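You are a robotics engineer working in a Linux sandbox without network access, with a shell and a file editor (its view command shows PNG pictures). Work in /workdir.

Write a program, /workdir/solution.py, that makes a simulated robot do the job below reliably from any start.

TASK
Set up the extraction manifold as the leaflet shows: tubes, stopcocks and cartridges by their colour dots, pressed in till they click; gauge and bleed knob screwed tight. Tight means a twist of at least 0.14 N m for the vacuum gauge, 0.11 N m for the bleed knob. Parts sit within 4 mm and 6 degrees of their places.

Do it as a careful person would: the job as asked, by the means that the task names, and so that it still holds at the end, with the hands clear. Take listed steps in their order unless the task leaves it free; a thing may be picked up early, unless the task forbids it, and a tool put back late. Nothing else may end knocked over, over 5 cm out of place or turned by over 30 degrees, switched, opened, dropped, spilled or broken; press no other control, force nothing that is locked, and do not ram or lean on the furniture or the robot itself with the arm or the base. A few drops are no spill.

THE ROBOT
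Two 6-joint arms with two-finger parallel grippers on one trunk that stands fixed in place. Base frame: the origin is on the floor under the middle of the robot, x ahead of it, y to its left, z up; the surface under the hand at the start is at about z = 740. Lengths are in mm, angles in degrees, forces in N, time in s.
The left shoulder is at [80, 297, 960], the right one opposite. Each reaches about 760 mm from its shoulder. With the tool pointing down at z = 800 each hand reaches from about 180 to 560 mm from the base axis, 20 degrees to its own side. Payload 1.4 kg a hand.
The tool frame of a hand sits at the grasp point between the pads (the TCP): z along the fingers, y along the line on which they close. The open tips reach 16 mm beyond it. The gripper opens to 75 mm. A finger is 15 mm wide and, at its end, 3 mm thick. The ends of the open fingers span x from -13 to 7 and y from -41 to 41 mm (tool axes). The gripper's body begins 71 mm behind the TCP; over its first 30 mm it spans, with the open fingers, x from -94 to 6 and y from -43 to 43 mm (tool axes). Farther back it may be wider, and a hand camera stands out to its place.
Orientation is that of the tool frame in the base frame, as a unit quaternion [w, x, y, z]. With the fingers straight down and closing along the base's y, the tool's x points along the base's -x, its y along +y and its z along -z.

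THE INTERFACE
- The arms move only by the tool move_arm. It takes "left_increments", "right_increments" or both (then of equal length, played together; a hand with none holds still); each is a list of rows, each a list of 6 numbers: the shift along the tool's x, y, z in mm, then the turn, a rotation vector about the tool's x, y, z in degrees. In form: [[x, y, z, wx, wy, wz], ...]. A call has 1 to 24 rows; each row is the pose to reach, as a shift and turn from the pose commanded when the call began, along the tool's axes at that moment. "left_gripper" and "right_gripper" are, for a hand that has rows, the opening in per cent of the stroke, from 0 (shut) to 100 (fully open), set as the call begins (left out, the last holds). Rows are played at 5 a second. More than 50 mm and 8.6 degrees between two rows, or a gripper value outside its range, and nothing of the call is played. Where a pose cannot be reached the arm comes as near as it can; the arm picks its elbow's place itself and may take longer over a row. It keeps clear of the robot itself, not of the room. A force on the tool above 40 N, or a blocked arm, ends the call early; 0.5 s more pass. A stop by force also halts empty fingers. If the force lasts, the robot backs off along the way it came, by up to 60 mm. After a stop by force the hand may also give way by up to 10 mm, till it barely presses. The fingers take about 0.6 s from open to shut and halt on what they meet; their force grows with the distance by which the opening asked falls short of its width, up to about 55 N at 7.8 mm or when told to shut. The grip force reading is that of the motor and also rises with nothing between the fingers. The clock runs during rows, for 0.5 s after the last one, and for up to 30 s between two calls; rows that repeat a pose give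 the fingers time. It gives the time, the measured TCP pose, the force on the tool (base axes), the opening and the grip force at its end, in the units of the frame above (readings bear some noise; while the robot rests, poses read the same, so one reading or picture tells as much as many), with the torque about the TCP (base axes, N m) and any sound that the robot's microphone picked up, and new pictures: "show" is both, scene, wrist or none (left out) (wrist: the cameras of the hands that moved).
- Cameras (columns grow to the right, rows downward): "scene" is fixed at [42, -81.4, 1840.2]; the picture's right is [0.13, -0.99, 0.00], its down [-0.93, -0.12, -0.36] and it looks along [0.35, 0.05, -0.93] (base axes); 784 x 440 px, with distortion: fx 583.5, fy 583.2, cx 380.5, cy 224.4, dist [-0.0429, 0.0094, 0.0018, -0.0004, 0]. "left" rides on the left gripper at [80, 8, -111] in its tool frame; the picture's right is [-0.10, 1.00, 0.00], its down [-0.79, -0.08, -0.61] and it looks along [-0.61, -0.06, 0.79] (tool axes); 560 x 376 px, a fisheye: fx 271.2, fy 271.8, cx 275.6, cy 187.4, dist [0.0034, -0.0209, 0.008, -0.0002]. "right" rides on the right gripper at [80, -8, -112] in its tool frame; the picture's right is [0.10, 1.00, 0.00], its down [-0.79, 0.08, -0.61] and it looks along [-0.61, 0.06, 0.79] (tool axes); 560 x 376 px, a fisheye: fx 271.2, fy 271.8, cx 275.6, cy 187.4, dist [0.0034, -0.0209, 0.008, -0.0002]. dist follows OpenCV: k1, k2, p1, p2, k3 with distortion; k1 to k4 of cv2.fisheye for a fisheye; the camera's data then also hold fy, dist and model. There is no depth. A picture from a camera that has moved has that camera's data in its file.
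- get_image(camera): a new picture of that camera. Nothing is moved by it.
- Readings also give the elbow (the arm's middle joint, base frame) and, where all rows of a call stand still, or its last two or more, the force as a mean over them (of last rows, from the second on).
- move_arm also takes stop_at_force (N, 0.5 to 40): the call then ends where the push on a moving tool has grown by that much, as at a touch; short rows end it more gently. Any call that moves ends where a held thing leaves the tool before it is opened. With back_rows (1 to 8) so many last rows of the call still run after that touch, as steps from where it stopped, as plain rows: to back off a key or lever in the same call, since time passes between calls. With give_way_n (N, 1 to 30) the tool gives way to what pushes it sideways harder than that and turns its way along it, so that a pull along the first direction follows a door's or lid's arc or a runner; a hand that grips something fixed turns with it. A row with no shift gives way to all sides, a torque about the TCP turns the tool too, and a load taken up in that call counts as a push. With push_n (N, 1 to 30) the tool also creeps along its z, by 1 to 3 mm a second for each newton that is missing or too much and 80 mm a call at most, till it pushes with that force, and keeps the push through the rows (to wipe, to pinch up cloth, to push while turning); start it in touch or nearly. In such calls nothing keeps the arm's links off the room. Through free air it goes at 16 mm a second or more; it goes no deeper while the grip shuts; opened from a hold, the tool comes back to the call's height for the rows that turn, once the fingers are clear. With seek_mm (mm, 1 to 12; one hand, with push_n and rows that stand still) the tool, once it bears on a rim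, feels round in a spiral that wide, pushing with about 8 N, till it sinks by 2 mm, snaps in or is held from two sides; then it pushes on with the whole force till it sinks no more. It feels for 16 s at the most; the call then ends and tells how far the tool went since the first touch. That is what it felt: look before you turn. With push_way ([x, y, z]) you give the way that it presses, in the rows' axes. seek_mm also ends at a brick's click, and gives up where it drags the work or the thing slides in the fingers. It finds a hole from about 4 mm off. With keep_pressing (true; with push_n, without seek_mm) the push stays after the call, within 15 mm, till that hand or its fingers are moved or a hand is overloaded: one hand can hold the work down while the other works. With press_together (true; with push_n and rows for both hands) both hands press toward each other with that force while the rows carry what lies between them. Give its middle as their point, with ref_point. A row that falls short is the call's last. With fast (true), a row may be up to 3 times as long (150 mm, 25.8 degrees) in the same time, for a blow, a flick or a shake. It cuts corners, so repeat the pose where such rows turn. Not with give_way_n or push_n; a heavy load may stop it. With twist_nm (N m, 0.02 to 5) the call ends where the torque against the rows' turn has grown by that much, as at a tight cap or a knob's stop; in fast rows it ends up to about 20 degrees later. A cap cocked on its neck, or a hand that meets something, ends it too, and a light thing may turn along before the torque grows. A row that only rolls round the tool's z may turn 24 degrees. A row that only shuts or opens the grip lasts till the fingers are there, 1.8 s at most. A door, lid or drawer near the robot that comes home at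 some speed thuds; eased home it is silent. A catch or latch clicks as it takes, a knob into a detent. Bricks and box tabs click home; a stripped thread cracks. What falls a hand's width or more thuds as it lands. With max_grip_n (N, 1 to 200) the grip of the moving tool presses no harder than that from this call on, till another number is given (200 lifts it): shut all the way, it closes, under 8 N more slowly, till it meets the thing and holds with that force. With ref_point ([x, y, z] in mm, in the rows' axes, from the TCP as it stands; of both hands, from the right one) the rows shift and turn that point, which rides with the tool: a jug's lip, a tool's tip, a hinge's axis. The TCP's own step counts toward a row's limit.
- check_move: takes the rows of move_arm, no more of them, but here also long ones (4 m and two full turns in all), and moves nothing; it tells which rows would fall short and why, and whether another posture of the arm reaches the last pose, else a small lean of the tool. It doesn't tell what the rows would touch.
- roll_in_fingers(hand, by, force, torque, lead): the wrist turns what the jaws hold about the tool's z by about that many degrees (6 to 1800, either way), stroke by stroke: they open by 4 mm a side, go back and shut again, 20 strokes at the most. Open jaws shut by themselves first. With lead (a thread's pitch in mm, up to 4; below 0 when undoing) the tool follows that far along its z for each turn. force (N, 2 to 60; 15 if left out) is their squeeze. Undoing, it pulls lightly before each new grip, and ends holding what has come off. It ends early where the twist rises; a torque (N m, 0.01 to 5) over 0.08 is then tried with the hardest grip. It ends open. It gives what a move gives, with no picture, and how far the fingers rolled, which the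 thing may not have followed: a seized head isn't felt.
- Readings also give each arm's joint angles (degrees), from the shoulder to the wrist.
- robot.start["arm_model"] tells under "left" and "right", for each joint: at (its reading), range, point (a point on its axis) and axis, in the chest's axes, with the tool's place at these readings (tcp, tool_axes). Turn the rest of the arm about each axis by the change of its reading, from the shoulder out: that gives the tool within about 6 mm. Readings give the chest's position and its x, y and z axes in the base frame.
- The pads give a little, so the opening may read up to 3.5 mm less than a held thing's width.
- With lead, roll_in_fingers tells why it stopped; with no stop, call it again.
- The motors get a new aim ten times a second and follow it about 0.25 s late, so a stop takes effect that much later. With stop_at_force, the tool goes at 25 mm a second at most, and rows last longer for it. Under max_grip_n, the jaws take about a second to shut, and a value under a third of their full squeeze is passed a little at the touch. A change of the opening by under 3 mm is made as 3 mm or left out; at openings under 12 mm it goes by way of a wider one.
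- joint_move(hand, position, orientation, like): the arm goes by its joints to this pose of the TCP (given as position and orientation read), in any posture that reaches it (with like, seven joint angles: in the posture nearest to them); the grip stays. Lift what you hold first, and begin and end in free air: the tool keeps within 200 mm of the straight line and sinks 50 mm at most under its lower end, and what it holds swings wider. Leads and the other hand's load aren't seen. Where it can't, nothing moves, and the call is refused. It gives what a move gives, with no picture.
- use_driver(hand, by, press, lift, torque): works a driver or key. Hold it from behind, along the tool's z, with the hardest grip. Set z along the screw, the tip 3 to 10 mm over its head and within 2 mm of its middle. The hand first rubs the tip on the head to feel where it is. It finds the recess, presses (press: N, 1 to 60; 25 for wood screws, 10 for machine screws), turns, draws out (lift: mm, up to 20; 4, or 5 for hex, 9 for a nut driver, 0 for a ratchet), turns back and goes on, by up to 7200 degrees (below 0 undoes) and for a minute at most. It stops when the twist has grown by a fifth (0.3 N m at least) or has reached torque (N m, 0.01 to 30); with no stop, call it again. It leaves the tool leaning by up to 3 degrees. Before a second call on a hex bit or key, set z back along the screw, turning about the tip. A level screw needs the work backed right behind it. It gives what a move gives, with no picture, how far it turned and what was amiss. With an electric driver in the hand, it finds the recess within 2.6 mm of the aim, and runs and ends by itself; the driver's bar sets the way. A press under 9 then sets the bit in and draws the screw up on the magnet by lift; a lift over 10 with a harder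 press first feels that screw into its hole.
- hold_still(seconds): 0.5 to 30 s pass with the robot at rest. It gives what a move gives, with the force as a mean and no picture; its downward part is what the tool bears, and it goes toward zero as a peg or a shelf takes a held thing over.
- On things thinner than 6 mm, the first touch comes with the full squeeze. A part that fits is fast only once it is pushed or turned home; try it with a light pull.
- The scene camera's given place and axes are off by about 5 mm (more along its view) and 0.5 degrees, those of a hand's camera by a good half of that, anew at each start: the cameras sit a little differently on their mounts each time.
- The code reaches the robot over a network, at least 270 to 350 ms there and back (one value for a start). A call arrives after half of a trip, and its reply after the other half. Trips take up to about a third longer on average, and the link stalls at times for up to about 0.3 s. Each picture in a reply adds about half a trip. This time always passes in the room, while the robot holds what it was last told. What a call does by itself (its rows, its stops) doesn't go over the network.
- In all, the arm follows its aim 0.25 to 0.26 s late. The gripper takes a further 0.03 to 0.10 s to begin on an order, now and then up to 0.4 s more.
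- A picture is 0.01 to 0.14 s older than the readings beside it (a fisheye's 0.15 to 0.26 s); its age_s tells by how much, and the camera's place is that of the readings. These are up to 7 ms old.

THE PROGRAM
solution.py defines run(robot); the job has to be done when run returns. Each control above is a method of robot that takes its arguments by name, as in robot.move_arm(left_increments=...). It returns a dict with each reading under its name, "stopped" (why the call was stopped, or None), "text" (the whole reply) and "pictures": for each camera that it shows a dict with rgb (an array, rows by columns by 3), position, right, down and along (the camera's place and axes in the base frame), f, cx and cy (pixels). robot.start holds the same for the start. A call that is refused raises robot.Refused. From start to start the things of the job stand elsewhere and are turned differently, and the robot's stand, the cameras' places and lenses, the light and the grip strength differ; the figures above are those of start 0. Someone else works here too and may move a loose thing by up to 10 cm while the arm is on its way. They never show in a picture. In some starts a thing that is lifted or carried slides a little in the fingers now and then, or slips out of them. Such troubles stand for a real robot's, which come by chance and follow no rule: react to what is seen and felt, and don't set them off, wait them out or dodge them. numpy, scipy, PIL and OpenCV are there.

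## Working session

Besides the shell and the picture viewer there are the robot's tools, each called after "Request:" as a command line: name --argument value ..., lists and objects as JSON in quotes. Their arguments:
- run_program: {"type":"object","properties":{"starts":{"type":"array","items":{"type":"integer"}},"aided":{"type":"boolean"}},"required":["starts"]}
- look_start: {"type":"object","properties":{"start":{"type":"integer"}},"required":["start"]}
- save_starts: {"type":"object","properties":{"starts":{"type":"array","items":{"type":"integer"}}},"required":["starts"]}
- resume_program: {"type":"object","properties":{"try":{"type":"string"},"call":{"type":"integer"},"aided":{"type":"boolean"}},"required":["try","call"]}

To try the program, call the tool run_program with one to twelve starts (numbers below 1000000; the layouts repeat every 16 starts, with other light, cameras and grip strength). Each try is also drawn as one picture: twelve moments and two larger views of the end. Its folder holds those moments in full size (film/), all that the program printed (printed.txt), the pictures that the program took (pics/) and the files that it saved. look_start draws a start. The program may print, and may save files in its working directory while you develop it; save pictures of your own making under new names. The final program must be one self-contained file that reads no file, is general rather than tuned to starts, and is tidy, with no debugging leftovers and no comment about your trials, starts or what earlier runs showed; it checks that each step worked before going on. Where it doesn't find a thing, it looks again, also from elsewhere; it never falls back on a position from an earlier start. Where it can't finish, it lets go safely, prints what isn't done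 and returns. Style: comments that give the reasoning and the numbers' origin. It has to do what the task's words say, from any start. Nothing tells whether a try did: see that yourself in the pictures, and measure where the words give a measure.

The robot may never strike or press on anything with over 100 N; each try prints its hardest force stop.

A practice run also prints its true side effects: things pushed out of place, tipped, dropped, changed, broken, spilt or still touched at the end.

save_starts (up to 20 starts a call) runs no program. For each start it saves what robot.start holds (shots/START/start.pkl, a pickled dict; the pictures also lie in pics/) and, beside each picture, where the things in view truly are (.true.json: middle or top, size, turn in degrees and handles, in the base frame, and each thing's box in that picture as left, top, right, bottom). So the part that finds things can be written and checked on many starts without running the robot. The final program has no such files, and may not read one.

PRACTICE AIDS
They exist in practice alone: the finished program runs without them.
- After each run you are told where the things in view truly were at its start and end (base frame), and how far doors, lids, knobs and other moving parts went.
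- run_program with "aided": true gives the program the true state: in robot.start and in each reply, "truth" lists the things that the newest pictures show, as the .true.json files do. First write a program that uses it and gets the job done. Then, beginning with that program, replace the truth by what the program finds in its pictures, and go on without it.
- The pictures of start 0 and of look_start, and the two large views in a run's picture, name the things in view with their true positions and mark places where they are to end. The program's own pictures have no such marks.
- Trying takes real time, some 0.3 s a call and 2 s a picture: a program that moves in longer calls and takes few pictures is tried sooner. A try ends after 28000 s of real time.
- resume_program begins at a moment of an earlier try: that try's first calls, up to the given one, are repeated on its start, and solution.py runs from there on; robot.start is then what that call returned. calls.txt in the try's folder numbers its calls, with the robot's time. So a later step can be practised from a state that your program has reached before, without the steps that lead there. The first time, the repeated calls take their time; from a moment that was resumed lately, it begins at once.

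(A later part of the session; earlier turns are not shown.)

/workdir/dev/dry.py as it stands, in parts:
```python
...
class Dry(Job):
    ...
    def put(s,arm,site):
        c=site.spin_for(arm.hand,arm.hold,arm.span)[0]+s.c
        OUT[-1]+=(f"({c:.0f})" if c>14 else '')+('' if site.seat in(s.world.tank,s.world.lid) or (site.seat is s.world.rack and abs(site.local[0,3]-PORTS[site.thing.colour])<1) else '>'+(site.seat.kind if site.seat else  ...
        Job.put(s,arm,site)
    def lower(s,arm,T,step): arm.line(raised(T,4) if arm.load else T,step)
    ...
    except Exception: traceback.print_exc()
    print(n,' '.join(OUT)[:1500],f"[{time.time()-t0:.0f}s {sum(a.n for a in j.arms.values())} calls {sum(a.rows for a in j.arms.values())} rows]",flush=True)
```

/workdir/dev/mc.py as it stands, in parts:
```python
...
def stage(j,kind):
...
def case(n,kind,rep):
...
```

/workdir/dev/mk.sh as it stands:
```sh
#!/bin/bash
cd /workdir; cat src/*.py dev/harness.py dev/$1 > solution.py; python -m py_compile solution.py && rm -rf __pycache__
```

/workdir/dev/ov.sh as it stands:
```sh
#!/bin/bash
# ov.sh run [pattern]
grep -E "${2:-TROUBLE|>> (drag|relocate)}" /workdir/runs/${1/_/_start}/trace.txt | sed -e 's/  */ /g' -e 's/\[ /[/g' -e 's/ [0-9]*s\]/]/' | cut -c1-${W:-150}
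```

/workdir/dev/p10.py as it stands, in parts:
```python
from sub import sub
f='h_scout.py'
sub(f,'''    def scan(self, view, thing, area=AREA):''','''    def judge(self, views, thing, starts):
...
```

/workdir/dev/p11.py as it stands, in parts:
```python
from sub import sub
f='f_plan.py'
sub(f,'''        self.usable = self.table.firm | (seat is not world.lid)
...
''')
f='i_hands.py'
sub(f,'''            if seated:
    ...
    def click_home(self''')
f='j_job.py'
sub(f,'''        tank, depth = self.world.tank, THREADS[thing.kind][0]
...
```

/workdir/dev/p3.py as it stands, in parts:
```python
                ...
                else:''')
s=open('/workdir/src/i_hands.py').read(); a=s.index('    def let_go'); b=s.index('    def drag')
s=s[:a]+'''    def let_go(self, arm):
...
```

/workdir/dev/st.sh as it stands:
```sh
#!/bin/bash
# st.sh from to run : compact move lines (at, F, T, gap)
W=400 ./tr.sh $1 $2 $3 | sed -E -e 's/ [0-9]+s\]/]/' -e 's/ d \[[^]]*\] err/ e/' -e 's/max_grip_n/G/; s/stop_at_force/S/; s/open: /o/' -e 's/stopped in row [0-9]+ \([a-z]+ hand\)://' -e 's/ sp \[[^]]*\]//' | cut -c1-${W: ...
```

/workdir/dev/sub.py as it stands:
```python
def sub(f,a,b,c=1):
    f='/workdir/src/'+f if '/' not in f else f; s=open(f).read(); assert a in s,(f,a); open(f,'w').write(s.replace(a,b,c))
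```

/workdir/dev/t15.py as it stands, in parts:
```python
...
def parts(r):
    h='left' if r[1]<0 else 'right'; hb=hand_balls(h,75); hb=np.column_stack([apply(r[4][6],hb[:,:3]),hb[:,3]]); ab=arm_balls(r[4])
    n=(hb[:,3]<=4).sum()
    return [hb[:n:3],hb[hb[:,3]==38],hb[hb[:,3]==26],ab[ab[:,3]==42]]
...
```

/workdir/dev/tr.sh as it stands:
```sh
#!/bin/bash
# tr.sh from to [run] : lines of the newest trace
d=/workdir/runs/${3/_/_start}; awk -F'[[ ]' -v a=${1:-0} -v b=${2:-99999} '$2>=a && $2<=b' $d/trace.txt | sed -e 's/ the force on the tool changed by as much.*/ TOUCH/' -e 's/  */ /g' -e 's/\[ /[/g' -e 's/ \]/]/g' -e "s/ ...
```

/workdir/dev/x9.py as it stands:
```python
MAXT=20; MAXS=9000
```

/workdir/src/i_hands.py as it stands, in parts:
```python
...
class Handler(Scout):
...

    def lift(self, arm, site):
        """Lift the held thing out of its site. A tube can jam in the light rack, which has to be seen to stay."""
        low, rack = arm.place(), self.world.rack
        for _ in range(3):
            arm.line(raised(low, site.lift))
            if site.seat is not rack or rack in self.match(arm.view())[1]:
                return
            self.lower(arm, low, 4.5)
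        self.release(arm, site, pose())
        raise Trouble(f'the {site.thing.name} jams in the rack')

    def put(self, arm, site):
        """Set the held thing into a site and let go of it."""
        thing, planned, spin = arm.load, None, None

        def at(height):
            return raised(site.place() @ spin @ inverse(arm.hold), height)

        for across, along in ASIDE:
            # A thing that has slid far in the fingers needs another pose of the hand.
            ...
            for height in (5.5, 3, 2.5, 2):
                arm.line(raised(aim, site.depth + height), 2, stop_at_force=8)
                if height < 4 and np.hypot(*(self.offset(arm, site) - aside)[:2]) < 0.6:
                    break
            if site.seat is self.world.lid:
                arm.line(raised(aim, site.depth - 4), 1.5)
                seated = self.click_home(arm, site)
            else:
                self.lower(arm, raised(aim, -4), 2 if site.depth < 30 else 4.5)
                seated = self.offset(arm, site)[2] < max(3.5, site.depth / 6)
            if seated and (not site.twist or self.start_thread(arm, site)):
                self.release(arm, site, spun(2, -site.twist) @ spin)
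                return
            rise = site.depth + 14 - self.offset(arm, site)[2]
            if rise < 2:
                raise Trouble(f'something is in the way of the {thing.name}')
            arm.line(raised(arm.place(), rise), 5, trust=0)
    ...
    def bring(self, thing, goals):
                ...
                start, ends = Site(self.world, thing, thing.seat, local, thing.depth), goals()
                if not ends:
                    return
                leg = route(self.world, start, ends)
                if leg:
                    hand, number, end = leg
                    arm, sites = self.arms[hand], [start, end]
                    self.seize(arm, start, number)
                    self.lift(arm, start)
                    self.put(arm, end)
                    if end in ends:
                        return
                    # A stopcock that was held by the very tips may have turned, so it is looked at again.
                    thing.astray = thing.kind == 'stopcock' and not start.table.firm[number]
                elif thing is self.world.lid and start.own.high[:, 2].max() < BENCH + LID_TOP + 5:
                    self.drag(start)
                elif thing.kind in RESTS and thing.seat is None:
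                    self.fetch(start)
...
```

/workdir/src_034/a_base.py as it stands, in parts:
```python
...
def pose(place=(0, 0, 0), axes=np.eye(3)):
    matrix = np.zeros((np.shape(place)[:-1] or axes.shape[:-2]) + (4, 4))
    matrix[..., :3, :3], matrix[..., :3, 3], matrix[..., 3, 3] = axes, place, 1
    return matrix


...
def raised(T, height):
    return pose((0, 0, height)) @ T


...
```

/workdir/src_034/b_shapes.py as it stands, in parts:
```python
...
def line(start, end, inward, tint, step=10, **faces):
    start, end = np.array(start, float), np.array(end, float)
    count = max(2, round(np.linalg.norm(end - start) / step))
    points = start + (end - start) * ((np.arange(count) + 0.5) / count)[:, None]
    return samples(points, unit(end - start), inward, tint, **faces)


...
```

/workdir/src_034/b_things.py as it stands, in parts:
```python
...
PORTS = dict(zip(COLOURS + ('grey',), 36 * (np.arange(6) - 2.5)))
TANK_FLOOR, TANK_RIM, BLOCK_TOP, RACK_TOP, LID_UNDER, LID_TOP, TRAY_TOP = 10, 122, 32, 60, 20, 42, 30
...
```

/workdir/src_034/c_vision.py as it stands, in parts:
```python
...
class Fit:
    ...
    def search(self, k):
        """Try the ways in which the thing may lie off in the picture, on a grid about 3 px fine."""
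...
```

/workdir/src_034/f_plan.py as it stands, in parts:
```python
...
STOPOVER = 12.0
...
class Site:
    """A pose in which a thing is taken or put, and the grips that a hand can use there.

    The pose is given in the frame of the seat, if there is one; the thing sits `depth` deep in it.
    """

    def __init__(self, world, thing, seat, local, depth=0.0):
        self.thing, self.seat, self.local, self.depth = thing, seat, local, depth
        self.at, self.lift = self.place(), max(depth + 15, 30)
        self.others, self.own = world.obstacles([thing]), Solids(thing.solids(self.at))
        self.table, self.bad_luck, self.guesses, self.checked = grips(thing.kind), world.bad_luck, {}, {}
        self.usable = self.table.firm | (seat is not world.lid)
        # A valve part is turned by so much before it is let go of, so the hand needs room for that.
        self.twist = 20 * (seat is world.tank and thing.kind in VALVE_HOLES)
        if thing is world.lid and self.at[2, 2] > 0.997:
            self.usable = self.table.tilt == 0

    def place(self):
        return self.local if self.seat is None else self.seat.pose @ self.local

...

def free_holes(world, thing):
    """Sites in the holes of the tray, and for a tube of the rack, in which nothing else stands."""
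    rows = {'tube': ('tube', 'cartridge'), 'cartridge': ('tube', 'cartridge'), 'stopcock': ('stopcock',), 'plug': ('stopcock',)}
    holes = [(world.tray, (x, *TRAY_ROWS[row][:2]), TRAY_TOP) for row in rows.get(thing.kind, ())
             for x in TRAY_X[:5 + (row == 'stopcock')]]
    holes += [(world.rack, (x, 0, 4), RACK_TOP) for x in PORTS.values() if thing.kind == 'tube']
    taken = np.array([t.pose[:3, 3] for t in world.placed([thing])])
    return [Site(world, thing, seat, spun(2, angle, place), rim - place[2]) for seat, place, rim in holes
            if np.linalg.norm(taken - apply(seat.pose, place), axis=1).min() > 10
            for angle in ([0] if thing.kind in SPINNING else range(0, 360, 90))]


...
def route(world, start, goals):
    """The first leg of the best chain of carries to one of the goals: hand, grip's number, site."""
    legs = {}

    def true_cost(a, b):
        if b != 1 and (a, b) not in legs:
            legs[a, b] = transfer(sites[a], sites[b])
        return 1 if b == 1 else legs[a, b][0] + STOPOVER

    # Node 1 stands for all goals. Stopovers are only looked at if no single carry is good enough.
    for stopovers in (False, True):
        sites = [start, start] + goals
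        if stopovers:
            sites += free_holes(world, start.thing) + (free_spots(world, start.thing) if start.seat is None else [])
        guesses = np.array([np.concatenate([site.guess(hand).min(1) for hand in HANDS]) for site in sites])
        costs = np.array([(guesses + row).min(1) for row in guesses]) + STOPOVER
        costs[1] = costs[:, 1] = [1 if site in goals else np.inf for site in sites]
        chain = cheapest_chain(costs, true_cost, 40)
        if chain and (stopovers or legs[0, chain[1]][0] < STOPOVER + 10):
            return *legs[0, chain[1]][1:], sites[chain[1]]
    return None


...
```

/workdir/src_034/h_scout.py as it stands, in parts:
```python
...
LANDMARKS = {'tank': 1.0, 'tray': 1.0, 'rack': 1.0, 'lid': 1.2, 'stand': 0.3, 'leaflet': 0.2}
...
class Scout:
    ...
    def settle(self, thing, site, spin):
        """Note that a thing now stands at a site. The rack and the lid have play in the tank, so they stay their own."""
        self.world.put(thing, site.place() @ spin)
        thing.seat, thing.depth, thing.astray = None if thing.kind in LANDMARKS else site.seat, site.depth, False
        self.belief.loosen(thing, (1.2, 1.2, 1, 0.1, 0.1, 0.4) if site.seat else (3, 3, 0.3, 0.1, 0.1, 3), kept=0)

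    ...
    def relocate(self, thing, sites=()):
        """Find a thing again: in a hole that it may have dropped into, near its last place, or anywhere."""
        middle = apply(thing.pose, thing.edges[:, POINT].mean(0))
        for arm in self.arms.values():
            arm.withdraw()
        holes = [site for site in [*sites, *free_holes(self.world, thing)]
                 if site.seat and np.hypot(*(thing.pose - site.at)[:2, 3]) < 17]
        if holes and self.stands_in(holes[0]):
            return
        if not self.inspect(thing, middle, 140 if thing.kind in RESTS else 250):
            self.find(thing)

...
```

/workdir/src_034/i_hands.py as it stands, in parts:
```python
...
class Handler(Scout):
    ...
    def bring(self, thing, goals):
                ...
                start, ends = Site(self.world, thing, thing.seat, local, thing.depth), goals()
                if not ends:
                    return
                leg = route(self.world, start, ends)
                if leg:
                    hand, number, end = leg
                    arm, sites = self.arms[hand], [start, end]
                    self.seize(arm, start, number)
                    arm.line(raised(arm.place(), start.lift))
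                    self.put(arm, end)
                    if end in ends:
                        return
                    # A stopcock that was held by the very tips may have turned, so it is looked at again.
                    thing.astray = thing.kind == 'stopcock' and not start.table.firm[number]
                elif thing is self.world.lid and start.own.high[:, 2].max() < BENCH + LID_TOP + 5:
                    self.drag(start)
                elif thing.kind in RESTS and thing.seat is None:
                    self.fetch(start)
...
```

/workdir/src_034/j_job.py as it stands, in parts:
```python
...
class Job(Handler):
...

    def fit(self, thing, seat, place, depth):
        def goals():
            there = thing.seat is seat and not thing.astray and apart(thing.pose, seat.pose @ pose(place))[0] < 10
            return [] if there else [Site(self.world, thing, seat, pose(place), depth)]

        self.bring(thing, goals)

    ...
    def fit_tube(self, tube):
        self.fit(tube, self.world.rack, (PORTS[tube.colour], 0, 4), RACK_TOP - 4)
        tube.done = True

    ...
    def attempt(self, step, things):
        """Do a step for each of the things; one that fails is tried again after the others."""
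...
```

```bash
cd /workdir/dev; cat > e3.py <<'EOF'
from sub import sub
sub('f_plan.py','''    The pose is given in the frame of the seat, if there is one; the thing sits `depth` deep in it.
    """

    def __init__(self, world, thing, seat, local, depth=0.0):
        self.thing, self.seat, self.local, self.depth = thing, seat, local, depth
''','''    The pose is given in the frame of the seat, if there is one; the thing sits `depth` deep in it.
    With `slide` it is let go so much higher, and goes the rest of the way down its hole by itself.
    """

    def __init__(self, world, thing, seat, local, depth=0.0, slide=0):
        self.thing, self.seat, self.slide = thing, seat, slide
        self.local, self.depth = raised(local, slide), depth - slide
''')
sub('f_plan.py','''        return 1 if b == 1 else legs[a, b][0] + STOPOVER
''','''        return costs[a, b] if b == 1 else legs[a, b][0] + STOPOVER
''')
sub('f_plan.py','''[1 if site in goals else np.inf for site in sites]''','''[1 + site.slide / 6 if site in goals else np.inf for site in sites]''')
sub('f_plan.py','''def free_holes(world, thing):
    """Sites in the holes of the tray, and for a tube of the rack, in which nothing else stands."""''','''def free_holes(world, thing):
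    """Sites in the tray's holes in which nothing else stands.

    The rack's holes count only for a tube that fell: one that is pulled out tends to lift the rack.
    """''')
sub('f_plan.py','''if thing.kind == 'tube']
    taken''','''if thing.kind == 'tube' and thing.astray]
    taken''')
sub('h_scout.py','''        self.world.put(thing, site.place() @ spin)
        thing.seat, thing.depth, thing.astray = None if thing.kind in LANDMARKS else site.seat, site.depth, False
''','''        self.world.put(thing, raised(site.place(), -site.slide) @ spin)
        thing.seat, thing.depth, thing.astray = None if thing.kind in LANDMARKS else site.seat, site.depth + site.slide, False
''')
sub('h_scout.py','''                 if site.seat and np.hypot''','''                 if site.seat and not site.slide and np.hypot''')
sub('i_hands.py','''raised(aim, -4), 2 if''','''raised(aim, 0 if site.slide else -4), 2 if''')
sub('j_job.py','''    def fit(self, thing, seat, place, depth):''','''    def fit(self, thing, seat, place, depth, slides=(0,)):''')
sub('j_job.py','''[Site(self.world, thing, seat, pose(place), depth)]''','''[Site(self.world, thing, seat, pose(place), depth, slide) for slide in slides]''')
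sub('j_job.py','''        self.fit(tube, self.world.rack, (PORTS[tube.colour], 0, 4), RACK_TOP - 4)
''','''        """Where the tank's rim is in the hand's way, a tube slides the last bit down its hole."""
        self.fit(tube, self.world.rack, (PORTS[tube.colour], 0, 4), RACK_TOP - 4, (0, 12, 20, 30))
''')
EOF
python e3.py; cat > t108.py <<'EOF'
# tubes only, tray displaced
from mc import *
for n in map(int,sys.argv[2:]):
  for rep in range(int(sys.argv[1])):
    if rep: j,t,p=case(n,'tray',rep)
    else: j=Dry(n); stage(j,'tube'); p=j.world.tray.pose[:3,3]
    w=j.world; OUT.clear(); t0=time.time()
    ok=j.attempt(j.fit_tube,sorted(w.parts['tube'],key=lambda t:-PORTS[t.colour]))
    print('ok ' if ok else 'BAD',n,rep,p[:2],' '.join(OUT).replace('tub:',''),f'{time.time()-t0:.0f}s',flush=True)
EOF
sed -i "s|        Job.put(s,arm,site)|        OUT[-1]+=f's{site.slide}' if site.slide else ''\n        Job.put(s,arm,site)|" dry.py
export OMP_NUM_THREADS=1; python t108.py 5 0 1 2 3 4 5 6 7 > o1.txt & python t108.py 5 8 9 10 11 12 13 14 15 > o2.txt; wait; cat o1.txt o2.txt | grep -E "BAD|s[123]|>|\(" | cut -c1-150
```

```text
ok  0 1 [295. 178.] r35 r20s30 l40 r20 l15 | 11s
ok  0 2 [388. 243.] l40 l35s30 l40 l25 l15 | 17s
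ok  0 3 [439. 213.] l40 l35s30 l40 l25 l15 | 16s
ok  0 4 [302. 160.] r35 r20s30 l35 r20 l15 | 12s
ok  1 0 [327. 186.] l30 l30s12 l35 r20 l15 | 15s
ok  1 1 [286. 194.] l30 l30s12 l35 l20 l15 | 13s
ok  1 2 [329. 233.] l30 l30s12 l35 l20 l15 | 14s
ok  1 3 [307. 236.] l30 l30s12 l35 l20 l15 | 14s
ok  1 4 [380. 202.] l30 l30s12 l35 l20 l15 | 15s
ok  2 0 [494. 183.] l40 r55 l45 l30 l25s20 | 15s
ok  2 1 [537. 242.] l40 l40s30 l45 l30 l25s20 | 14s
ok  2 2 [457. 238.] l40 l40s30 l45 l30 l25s20 | 16s
ok  2 3 [501. 242.] l40 l40s30 l45 l30 l25s20 | 13s
ok  3 0 [534. 173.] l55s12 l50s30 l55 l35 l35s20 | 13s
ok  3 1 [492. 203.] l55s12 l50s30 l55 l35 l35s20 | 12s
ok  3 2 [581. 170.] l55s12 l50s30 l55 l35 l35s20 | 12s
ok  3 3 [549. 236.] l55s12 l50s30 l55 l35 l35s20 | 12s
ok  4 0 [421. 307.] l30 l30s30 l35 l20 l20s12 | 13s
ok  4 1 [420. 398.] l30 l30s30 l35 l20 l20s12 | 15s
ok  4 2 [412. 399.] l30 l30s30 l35 l20 l20s12 | 14s
ok  4 3 [463. 393.] l30 l30s30 l35 l20 l20s12 | 13s
ok  4 4 [399. 370.] l30 l30s30 l35 l20 l20s12 | 14s
ok  5 0 [501. 218.] l30 l30s20 l35 l20 l15 | 17s
ok  5 2 [541. 266.] l30 l30s20 l35 l25 l15 | 16s
ok  5 3 [455. 247.] l30 l30s20 l35 l20 l15 | 19s
ok  5 4 [543. 221.] l30 l30s20 l35 l30 l20s12 | 15s
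ok  6 0 [464. 129.] r50s12 r40 l55 r35 r45 | 12s
ok  6 1 [384.  79.] r30 r20s30 l55 r20 r25 | 11s
ok  6 2 [452. 221.] l55s12 l50s30 l55 l40s12 l35s20 | 17s
ok  6 3 [484. 188.] l55s12 l50s30 l55 r45 l35s20 | 15s
ok  6 4 [469. 169.] l55s12 r45 l55 r40 l35s20 | 15s
ok  7 0 [324. 188.] l35 r20s30 l35 r20 l15 | 13s
ok  7 4 [352. 128.] r35 r20s30 l35 r20 l15 | 11s
ok  8 0 [514. 130.] l65s20 r45 l55s30 r40 r55s12 | 11s
ok  8 1 [565. 159.] l65s20 l60s30 l55s30 r50s12 l45s30 | 9s
ok  8 2 [579. 129.] l65s20 l60s30 l55s30 l50s12 l45s30 | 9s
ok  8 3 [447. 111.] r45 r35 r55s30 r25 r35 | 9s
ok  8 4 [564. 175.] l65s20 l60s30 l55s30 l50s12 l45s30 | 10s
ok  9 1 [392. 114.] r35 r20s30 l50 r20 r35 | 10s
ok  9 2 [338. 127.] r35 r20s30 l50 r20 r35 | 11s
ok  9 3 [435. 212.] l50s12 l45s30 l50 l30 l30s20 | 15s
ok  9 4 [380. 200.] l50s12 r40 l50 r25 r40 | 11s
ok  10 0 [475. 289.] l40 l40s30 l35s30 l30 l30s12 | 13s
ok  10 1 [444. 262.] l40 l40s30 l35s30 l30 l30s12 | 12s
ok  10 2 [430. 331.] l40 l40s30 l35s30 l30 l30s12 | 14s
ok  10 3 [496. 340.] l40 l40s30 l35s30 l30 l30s12 | 13s
ok  10 4 [418. 341.] l40 l40s30 l35s30 l30 l30s12 | 13s
ok  11 0 [497. 250.] l45s12 l45s30 l50 l30 l30s20 | 12s
ok  11 1 [417. 249.] l45s12 l45s30 l50 l30 l30s20 | 10s
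ok  11 2 [456. 238.] l45s12 l45s30 l50 l30 l30s20 | 11s
ok  11 3 [509. 334.] l45s12 l45s30 l50 l30 l30s20 | 11s
ok  11 4 [534. 268.] l45s12 l45s30 l50 l30 l30s20 | 12s
ok  12 0 [488. 170.] l45s12 r50 l40 l30 l25s12 | 12s
ok  12 1 [439. 187.] l45s12 r45 l40 l30 l25s12 | 13s
ok  12 2 [546. 187.] l45s12 l40s30 l40 l30 l25s12 | 15s
ok  12 3 [559. 198.] l45s12 l40s30 l40 l30 l25s12 | 16s
ok  12 4 [401. 209.] l45s12 r45 l40 l30 l25s12 | 13s
ok  13 0 [413. 341.] l20 l10 l20s30 l20 l10 | 13s
ok  13 1 [503. 358.] l20 l10 l20s30 l20 l15 | 14s
ok  13 2 [333. 336.] l20 l10 l20s30 l20 l10 | 14s
ok  13 3 [332. 377.] l20 l10 l20s30 l20 l10 | 13s
ok  13 4 [501. 362.] l20 l15 l20s30 l20 l10 | 11s
ok  14 0 [498. 201.] l45s12 l45s30 l45 l30 l25s20 | 13s
ok  14 1 [546. 278.] l45s12 l45s30 l45 l30 l25s20 | 12s
ok  14 2 [499. 248.] l45s12 l45s30 l45 l30 l25s20 | 14s
ok  14 3 [461. 232.] l45s12 l45s30 l45 l30 l25s20 | 13s
ok  14 4 [515. 271.] l45s12 l45s30 l45 l30 l25s20 | 13s
ok  15 0 [283. 131.] r25 r20s30 l35 r20 r20 | 11s
ok  15 2 [354. 159.] r40 r20s30 l40 l25 l20 | 11s
ok  15 3 [352.  94.] r25 r20s30 l40 l25 r20 | 12s
ok  15 4 [315. 168.] r35 r20s30 l40 r20 r25 | 11s
```

```bash
cd /workdir/dev; cat > e3.py <<'EOF'
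from sub import sub
import re
s=open('/workdir/src/i_hands.py').read()
a=s.index('    def lift(self'); b=s.index('    def put(self')
open('/workdir/src/i_hands.py','w').write(s[:a]+s[b:])
sub('i_hands.py','''                    self.lift(arm, start)
''','''                    arm.line(raised(arm.place(), start.lift))
''')
sub('f_plan.py','site.slide / 6','site.slide / 4')
EOF
python e3.py; cat > t109.py <<'EOF'
import glob,re,numpy as np,collections
R=collections.defaultdict(list)
for f in sorted(glob.glob('/workdir/runs/0[23]*/trace.txt')):
    L=open(f).read().split('\n'); on=None
    for i,l in enumerate(L):
        m=re.search(r'>> seize (?:\w+ )?(\w+)@tray',l)
        if m: on=m.group(1)
        elif on and '>> put' in l:
            m=re.search(r'F \[(.*?)\]',L[i-1])
            if m: R[on].append((float(m.group(1).split()[2]),f.split('/')[3],L[i-1].split()[0]))
            on=None
for k,v in R.items(): print(k,len(v),np.percentile([x[0] for x in v],[1,5,50,95]),sorted(v)[:4])
EOF
python t109.py
```

```text
tube 317 [-2.   -1.62 -0.7   0.2 ] [(-2.2, '030_start85', '[355'), (-2.1, '027_start70', '[288'), (-2.1, '030_start88', '[392'), (-2.0, '026_start51', '[331')]
plug 63 [-2.038 -1.77  -0.5    0.2  ] [(-2.1, '034_start110', '[450'), (-2.0, '028_start13', '[466'), (-1.9, '034_start101', '[611'), (-1.8, '030_start85', '[552')]
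stopcock 311 [-1.9 -1.5 -0.6  0.4] [(-2.0, '027_start65', '[626'), (-2.0, '030_start83', '[676'), (-1.9, '024_start36', '[561'), (-1.9, '027_start75', '[588')]
cartridge 273 [-2.228 -1.8   -0.8   -0.06 ] [(-2.5, '030_start92', '[621'), (-2.3, '024_start36', '[609'), (-2.3, '024_start41', '[581'), (-2.2, '024_start42', '[716')]
```

```bash
cd /workdir/dev; for s in 98 101 104 105 110 111; do echo == $s; ./ov.sh 034_$s; done; cat > t110.py <<'EOF'
# per put: number of tries
import glob,re,sys,collections
for f in sorted(glob.glob(f'/workdir/runs/{sys.argv[1]}*/trace.txt')):
    L=open(f).read().split('\n'); on=None; out=[]
    for l in L:
        m=re.search(r'>> put (.*?)@(\w+)',l)
        if m: on=m.group(1)+'@'+m.group(2); n=0; k=l.split()[0]
        elif on and '] look' in l: n+=1
        elif on and ('>> release' in l or 'TROUBLE' in l):
            if n>2: out.append(f'{k}] {on} {n-1}')
            on=None
    print(f.split('/')[3],'; '.join(out))
EOF
python t110.py 034
```

```text
== 98
[388] >> relocate tray
[397] TROUBLE the tray was not seen where it had been
== 101
[65] >> relocate gauge
[75] TROUBLE the gauge was not seen where it had been
[546] TROUBLE the blue cartridge lies badly in the hand
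[554] >> relocate blue cartridge
== 104
[250] >> relocate tray
[256] TROUBLE the tray was not seen where it had been
== 105
[354] >> drag lid@bench[646.1 -388.2 739.6]
[366] >> relocate lid
[461] TROUBLE the blue stopcock slipped out
[461] >> relocate blue stopcock
[486] >> relocate blue stopcock
[501] TROUBLE the blue stopcock slipped out
[501] >> relocate blue stopcock
[528] >> relocate blue stopcock
== 110
[208] TROUBLE the rack slipped out
[208] >> relocate rack
[397] >> drag lid@bench[689.8 -439.5 739.6]
[403] >> relocate lid
[408] TROUBLE the lid was not seen where it had been
[408] >> drag lid@bench[689.7 -439.8 739.8]
[419] >> relocate lid
== 111
[212] TROUBLE the left arm falls short
034_start100 [74] gauge@tank 2; [231] rack@tank 3
034_start101 [86] gauge@tank 4; [524] blue cartridge@tray 2; [611] plug@lid 4
034_start103 [359] rack@tank 4
034_start104 
034_start105 [375] lid@tank 2
034_start106 
034_start109 
034_start110 
034_start111 [224] knob@tank 2
034_start97 
034_start98 [216] rack@tank 4; [384] purple cartridge@tray 4
034_start99 [300] rack@tank 4; [497] purple tube@bench 11; [591] purple tube@bench 10; [682] purple tube@bench 10; [813] purple tube@tray 10; [903] purple tube@tray 11; [1177] purple tube@tray 10; [1269] purple tube@tray 4
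```

```bash
cd /workdir/dev; W=150 ./st.sh 359 402 034_103 | grep -E "look|TOUCH|release|offset" | sed -e 's/ e \[[^]]*\] [0-9.]*//' | awk '/offset/{o=$0;next}{if(o)print o; o=""; print}' | cut -c1-170; echo; W=190 ./st.sh 611 652 034_101 | grep -E "look|TOUCH|release|offset|heard" | sed -e 's/ e \[[^]]*\] [0-9.]*//' | cut -c1-170
```

```text
[363] look r d [-0.1 0. 0.2 0.1 -0. 0.1] lid:139/89 tank:55/100 tray:172/83 leaflet:15/71 HELD [1.2 0.1 0.5 0.1 1.9 0.1] 120 0.79
[365] look r d [0.5 0.1 0.1 -0. 0. 0.] lid:145/90 tank:52/100 tray:137/81 leaflet:13/59 HELD [1.2 0.1 0.4 0.1 1.9 0.2] 121 0.8
[369] offset [-0. 0.3 113.2]
[370] r 23 at [400.5 -125.2 962.3] F [-1.9 -0.5 -2.7] T [0 0 0] gap 5.6 {S: 6}  TOUCH
[371] r 23 at [399.9 -125.6 962.4] F [-1.7 -1. 0.2] T [12 -4 3] gap 5.6 {S: 11}  TOUCH
[371] offset [-0.1 -0.3 111.9]
[374] look r d [0.1 0.1 -0. 0. -0. -0.1] lid:147/89 tank:52/100 tray:132/80 HELD [1.2 0.1 0.5 0.2 1.7 0.2] 117 0.77
[376] offset [0.5 0.1 116.3]
[377] r 23 at [400.1 -125.8 962.4] F [-1.4 -0.2 -1.4] T [3 4 1] gap 5.6 {S: 6}  TOUCH
[378] r 23 at [400. -125.5 962.1] F [-1.5 0.2 -1.2] T [-3 0 -1] gap 5.6 {S: 11}  TOUCH
[378] offset [-0.1 0.1 111.7]
[381] look r d [-0.3 -0.3 -0.3 0. -0. 0.] lid:140/85 tank:52/100 tray:126/80 HELD [1.2 0.1 0.5 0.1 1.8 0.2] 119 0.78
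[383] offset [2. 0. 114.]
[384] r 23 at [401.9 -125.2 962.9] F [1.4 1.8 2.7] T [-22 -2 0] gap 5.6 {S: 6}  TOUCH
[385] r 23 at [401.7 -125.8 962.] F [-2. 0.2 1.1] T [-3 -7 0] gap 5.6 {S: 11}  TOUCH
[385] offset [1.8 -0.5 111.6]
[388] look r d [-0. 0.1 0.2 -0. -0. 0.] lid:150/91 tank:52/100 tray:122/77 HELD [1.2 0.1 0.5 0.1 1.7 0.2] 119 0.78
[392] offset [-1.9 0.2 114.4]
[394] r 4 at [400.5 -124.4 851.] F [-0.6 -1.2 -2.4] T [4 -2 -4] gap 5.6 {S: 6}  TOUCH
[394] offset [0.1 0.9 0.6]
[394] >> release off [0.1 0.9 0.6] tilt 0.2
[398] look r d [1.1 -0.8 -0.6 -0. -0. 0.] lid:187/95 rack:126/81 tank:124/98 tray:124/79 leaflet:67/93
[402] look l d [-0.3 0.3 0.1 0. -0.1 0.1] rack:128/91 tank:84/88 tray:275/90 leaflet:59/100

[614] look l d [-0.5 -0.1 -0.8 -0. -0.1 0.1] lid:65/71 stand:40/100 leaflet:37/84 HELD [-0.2 -0.2 -0. -0.1 0.8 -0.] 17 0.89
[616] look l d [1.6 -0.2 0.3 -0. 0. -0.] lid:70/74 stand:39/100 HELD [-0.2 -0.1 -0. -0.1 0.8 -0.] 17 0.89
[616] offset [-0.6 0.9 18.5]
[618] offset [0.6 0. 11.]
[623] offset [2.2 -7. 6.6]
[623] offset [2.2 -7. 6.6]
[626] look l d [-0.6 0.8 -0.5 -0. -0. -0.] lid:67/68 stand:40/100 HELD [-0.2 -0.2 0. -0.1 1.1 -0.] 18 0.95
[626] offset [-1. 3.6 17.7]
[628] offset [-0.3 1.6 7.]
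[629] offset [0.1 -1.6 12.6]
[630] offset [-1. -0.2 8.]
[635] offset [0.4 -2.9 6.8]
[635] offset [0.4 -2.9 6.8]
[638] look l d [-0.6 -0.5 -0.3 0. -0. -0.] lid:64/70 stand:37/100 HELD [-0.1 -0.2 0. -0.1 1.2 -0.] 17 0.89
[638] offset [-1. -2.3 19.3]
[640] offset [0.1 -0. 8.5]
[641] offset [1.2 -0.6 8.8]
[642] offset [0.9 -1.1 9.1]
[649] offset [5.8 -10.2 13.]
[649] offset [5.8 -10.2 13.]
[652] look l d [-0. 0.2 0.2 -0. -0. -0.] lid:65/70 stand:38/100 HELD [-0.2 -0.2 0. -0.1 1.3 -0.] 18 0.95
[652] offset [-1.3 -0.1 18.6]
```

```bash
cd /workdir; cp -r src src_036; cd dev; export OMP_NUM_THREADS=1; python t108.py 1 3 8 4 > o1.txt & python t108.py 1 10 11 13 > o2.txt; wait; cat o1.txt o2.txt; ./mk.sh x9.py
```

```text
ok  3 0 [534. 173.] l55s12 l50s20 l55 l35 l45 | 16s
ok  8 0 [514. 130.] r60s12 r45 l65s12 r40 r55s12 | 10s
ok  4 0 [421. 307.] l30 l35s20 l35 l20 l20 | 14s
ok  10 0 [475. 289.] l40 l45s20 l55 l30 l30 | 16s
ok  11 0 [497. 250.] l45s12 l45s20 l50 l30 l40 | 15s
ok  13 0 [413. 341.] l20 l10 l25 l20 l10 | 12s
```

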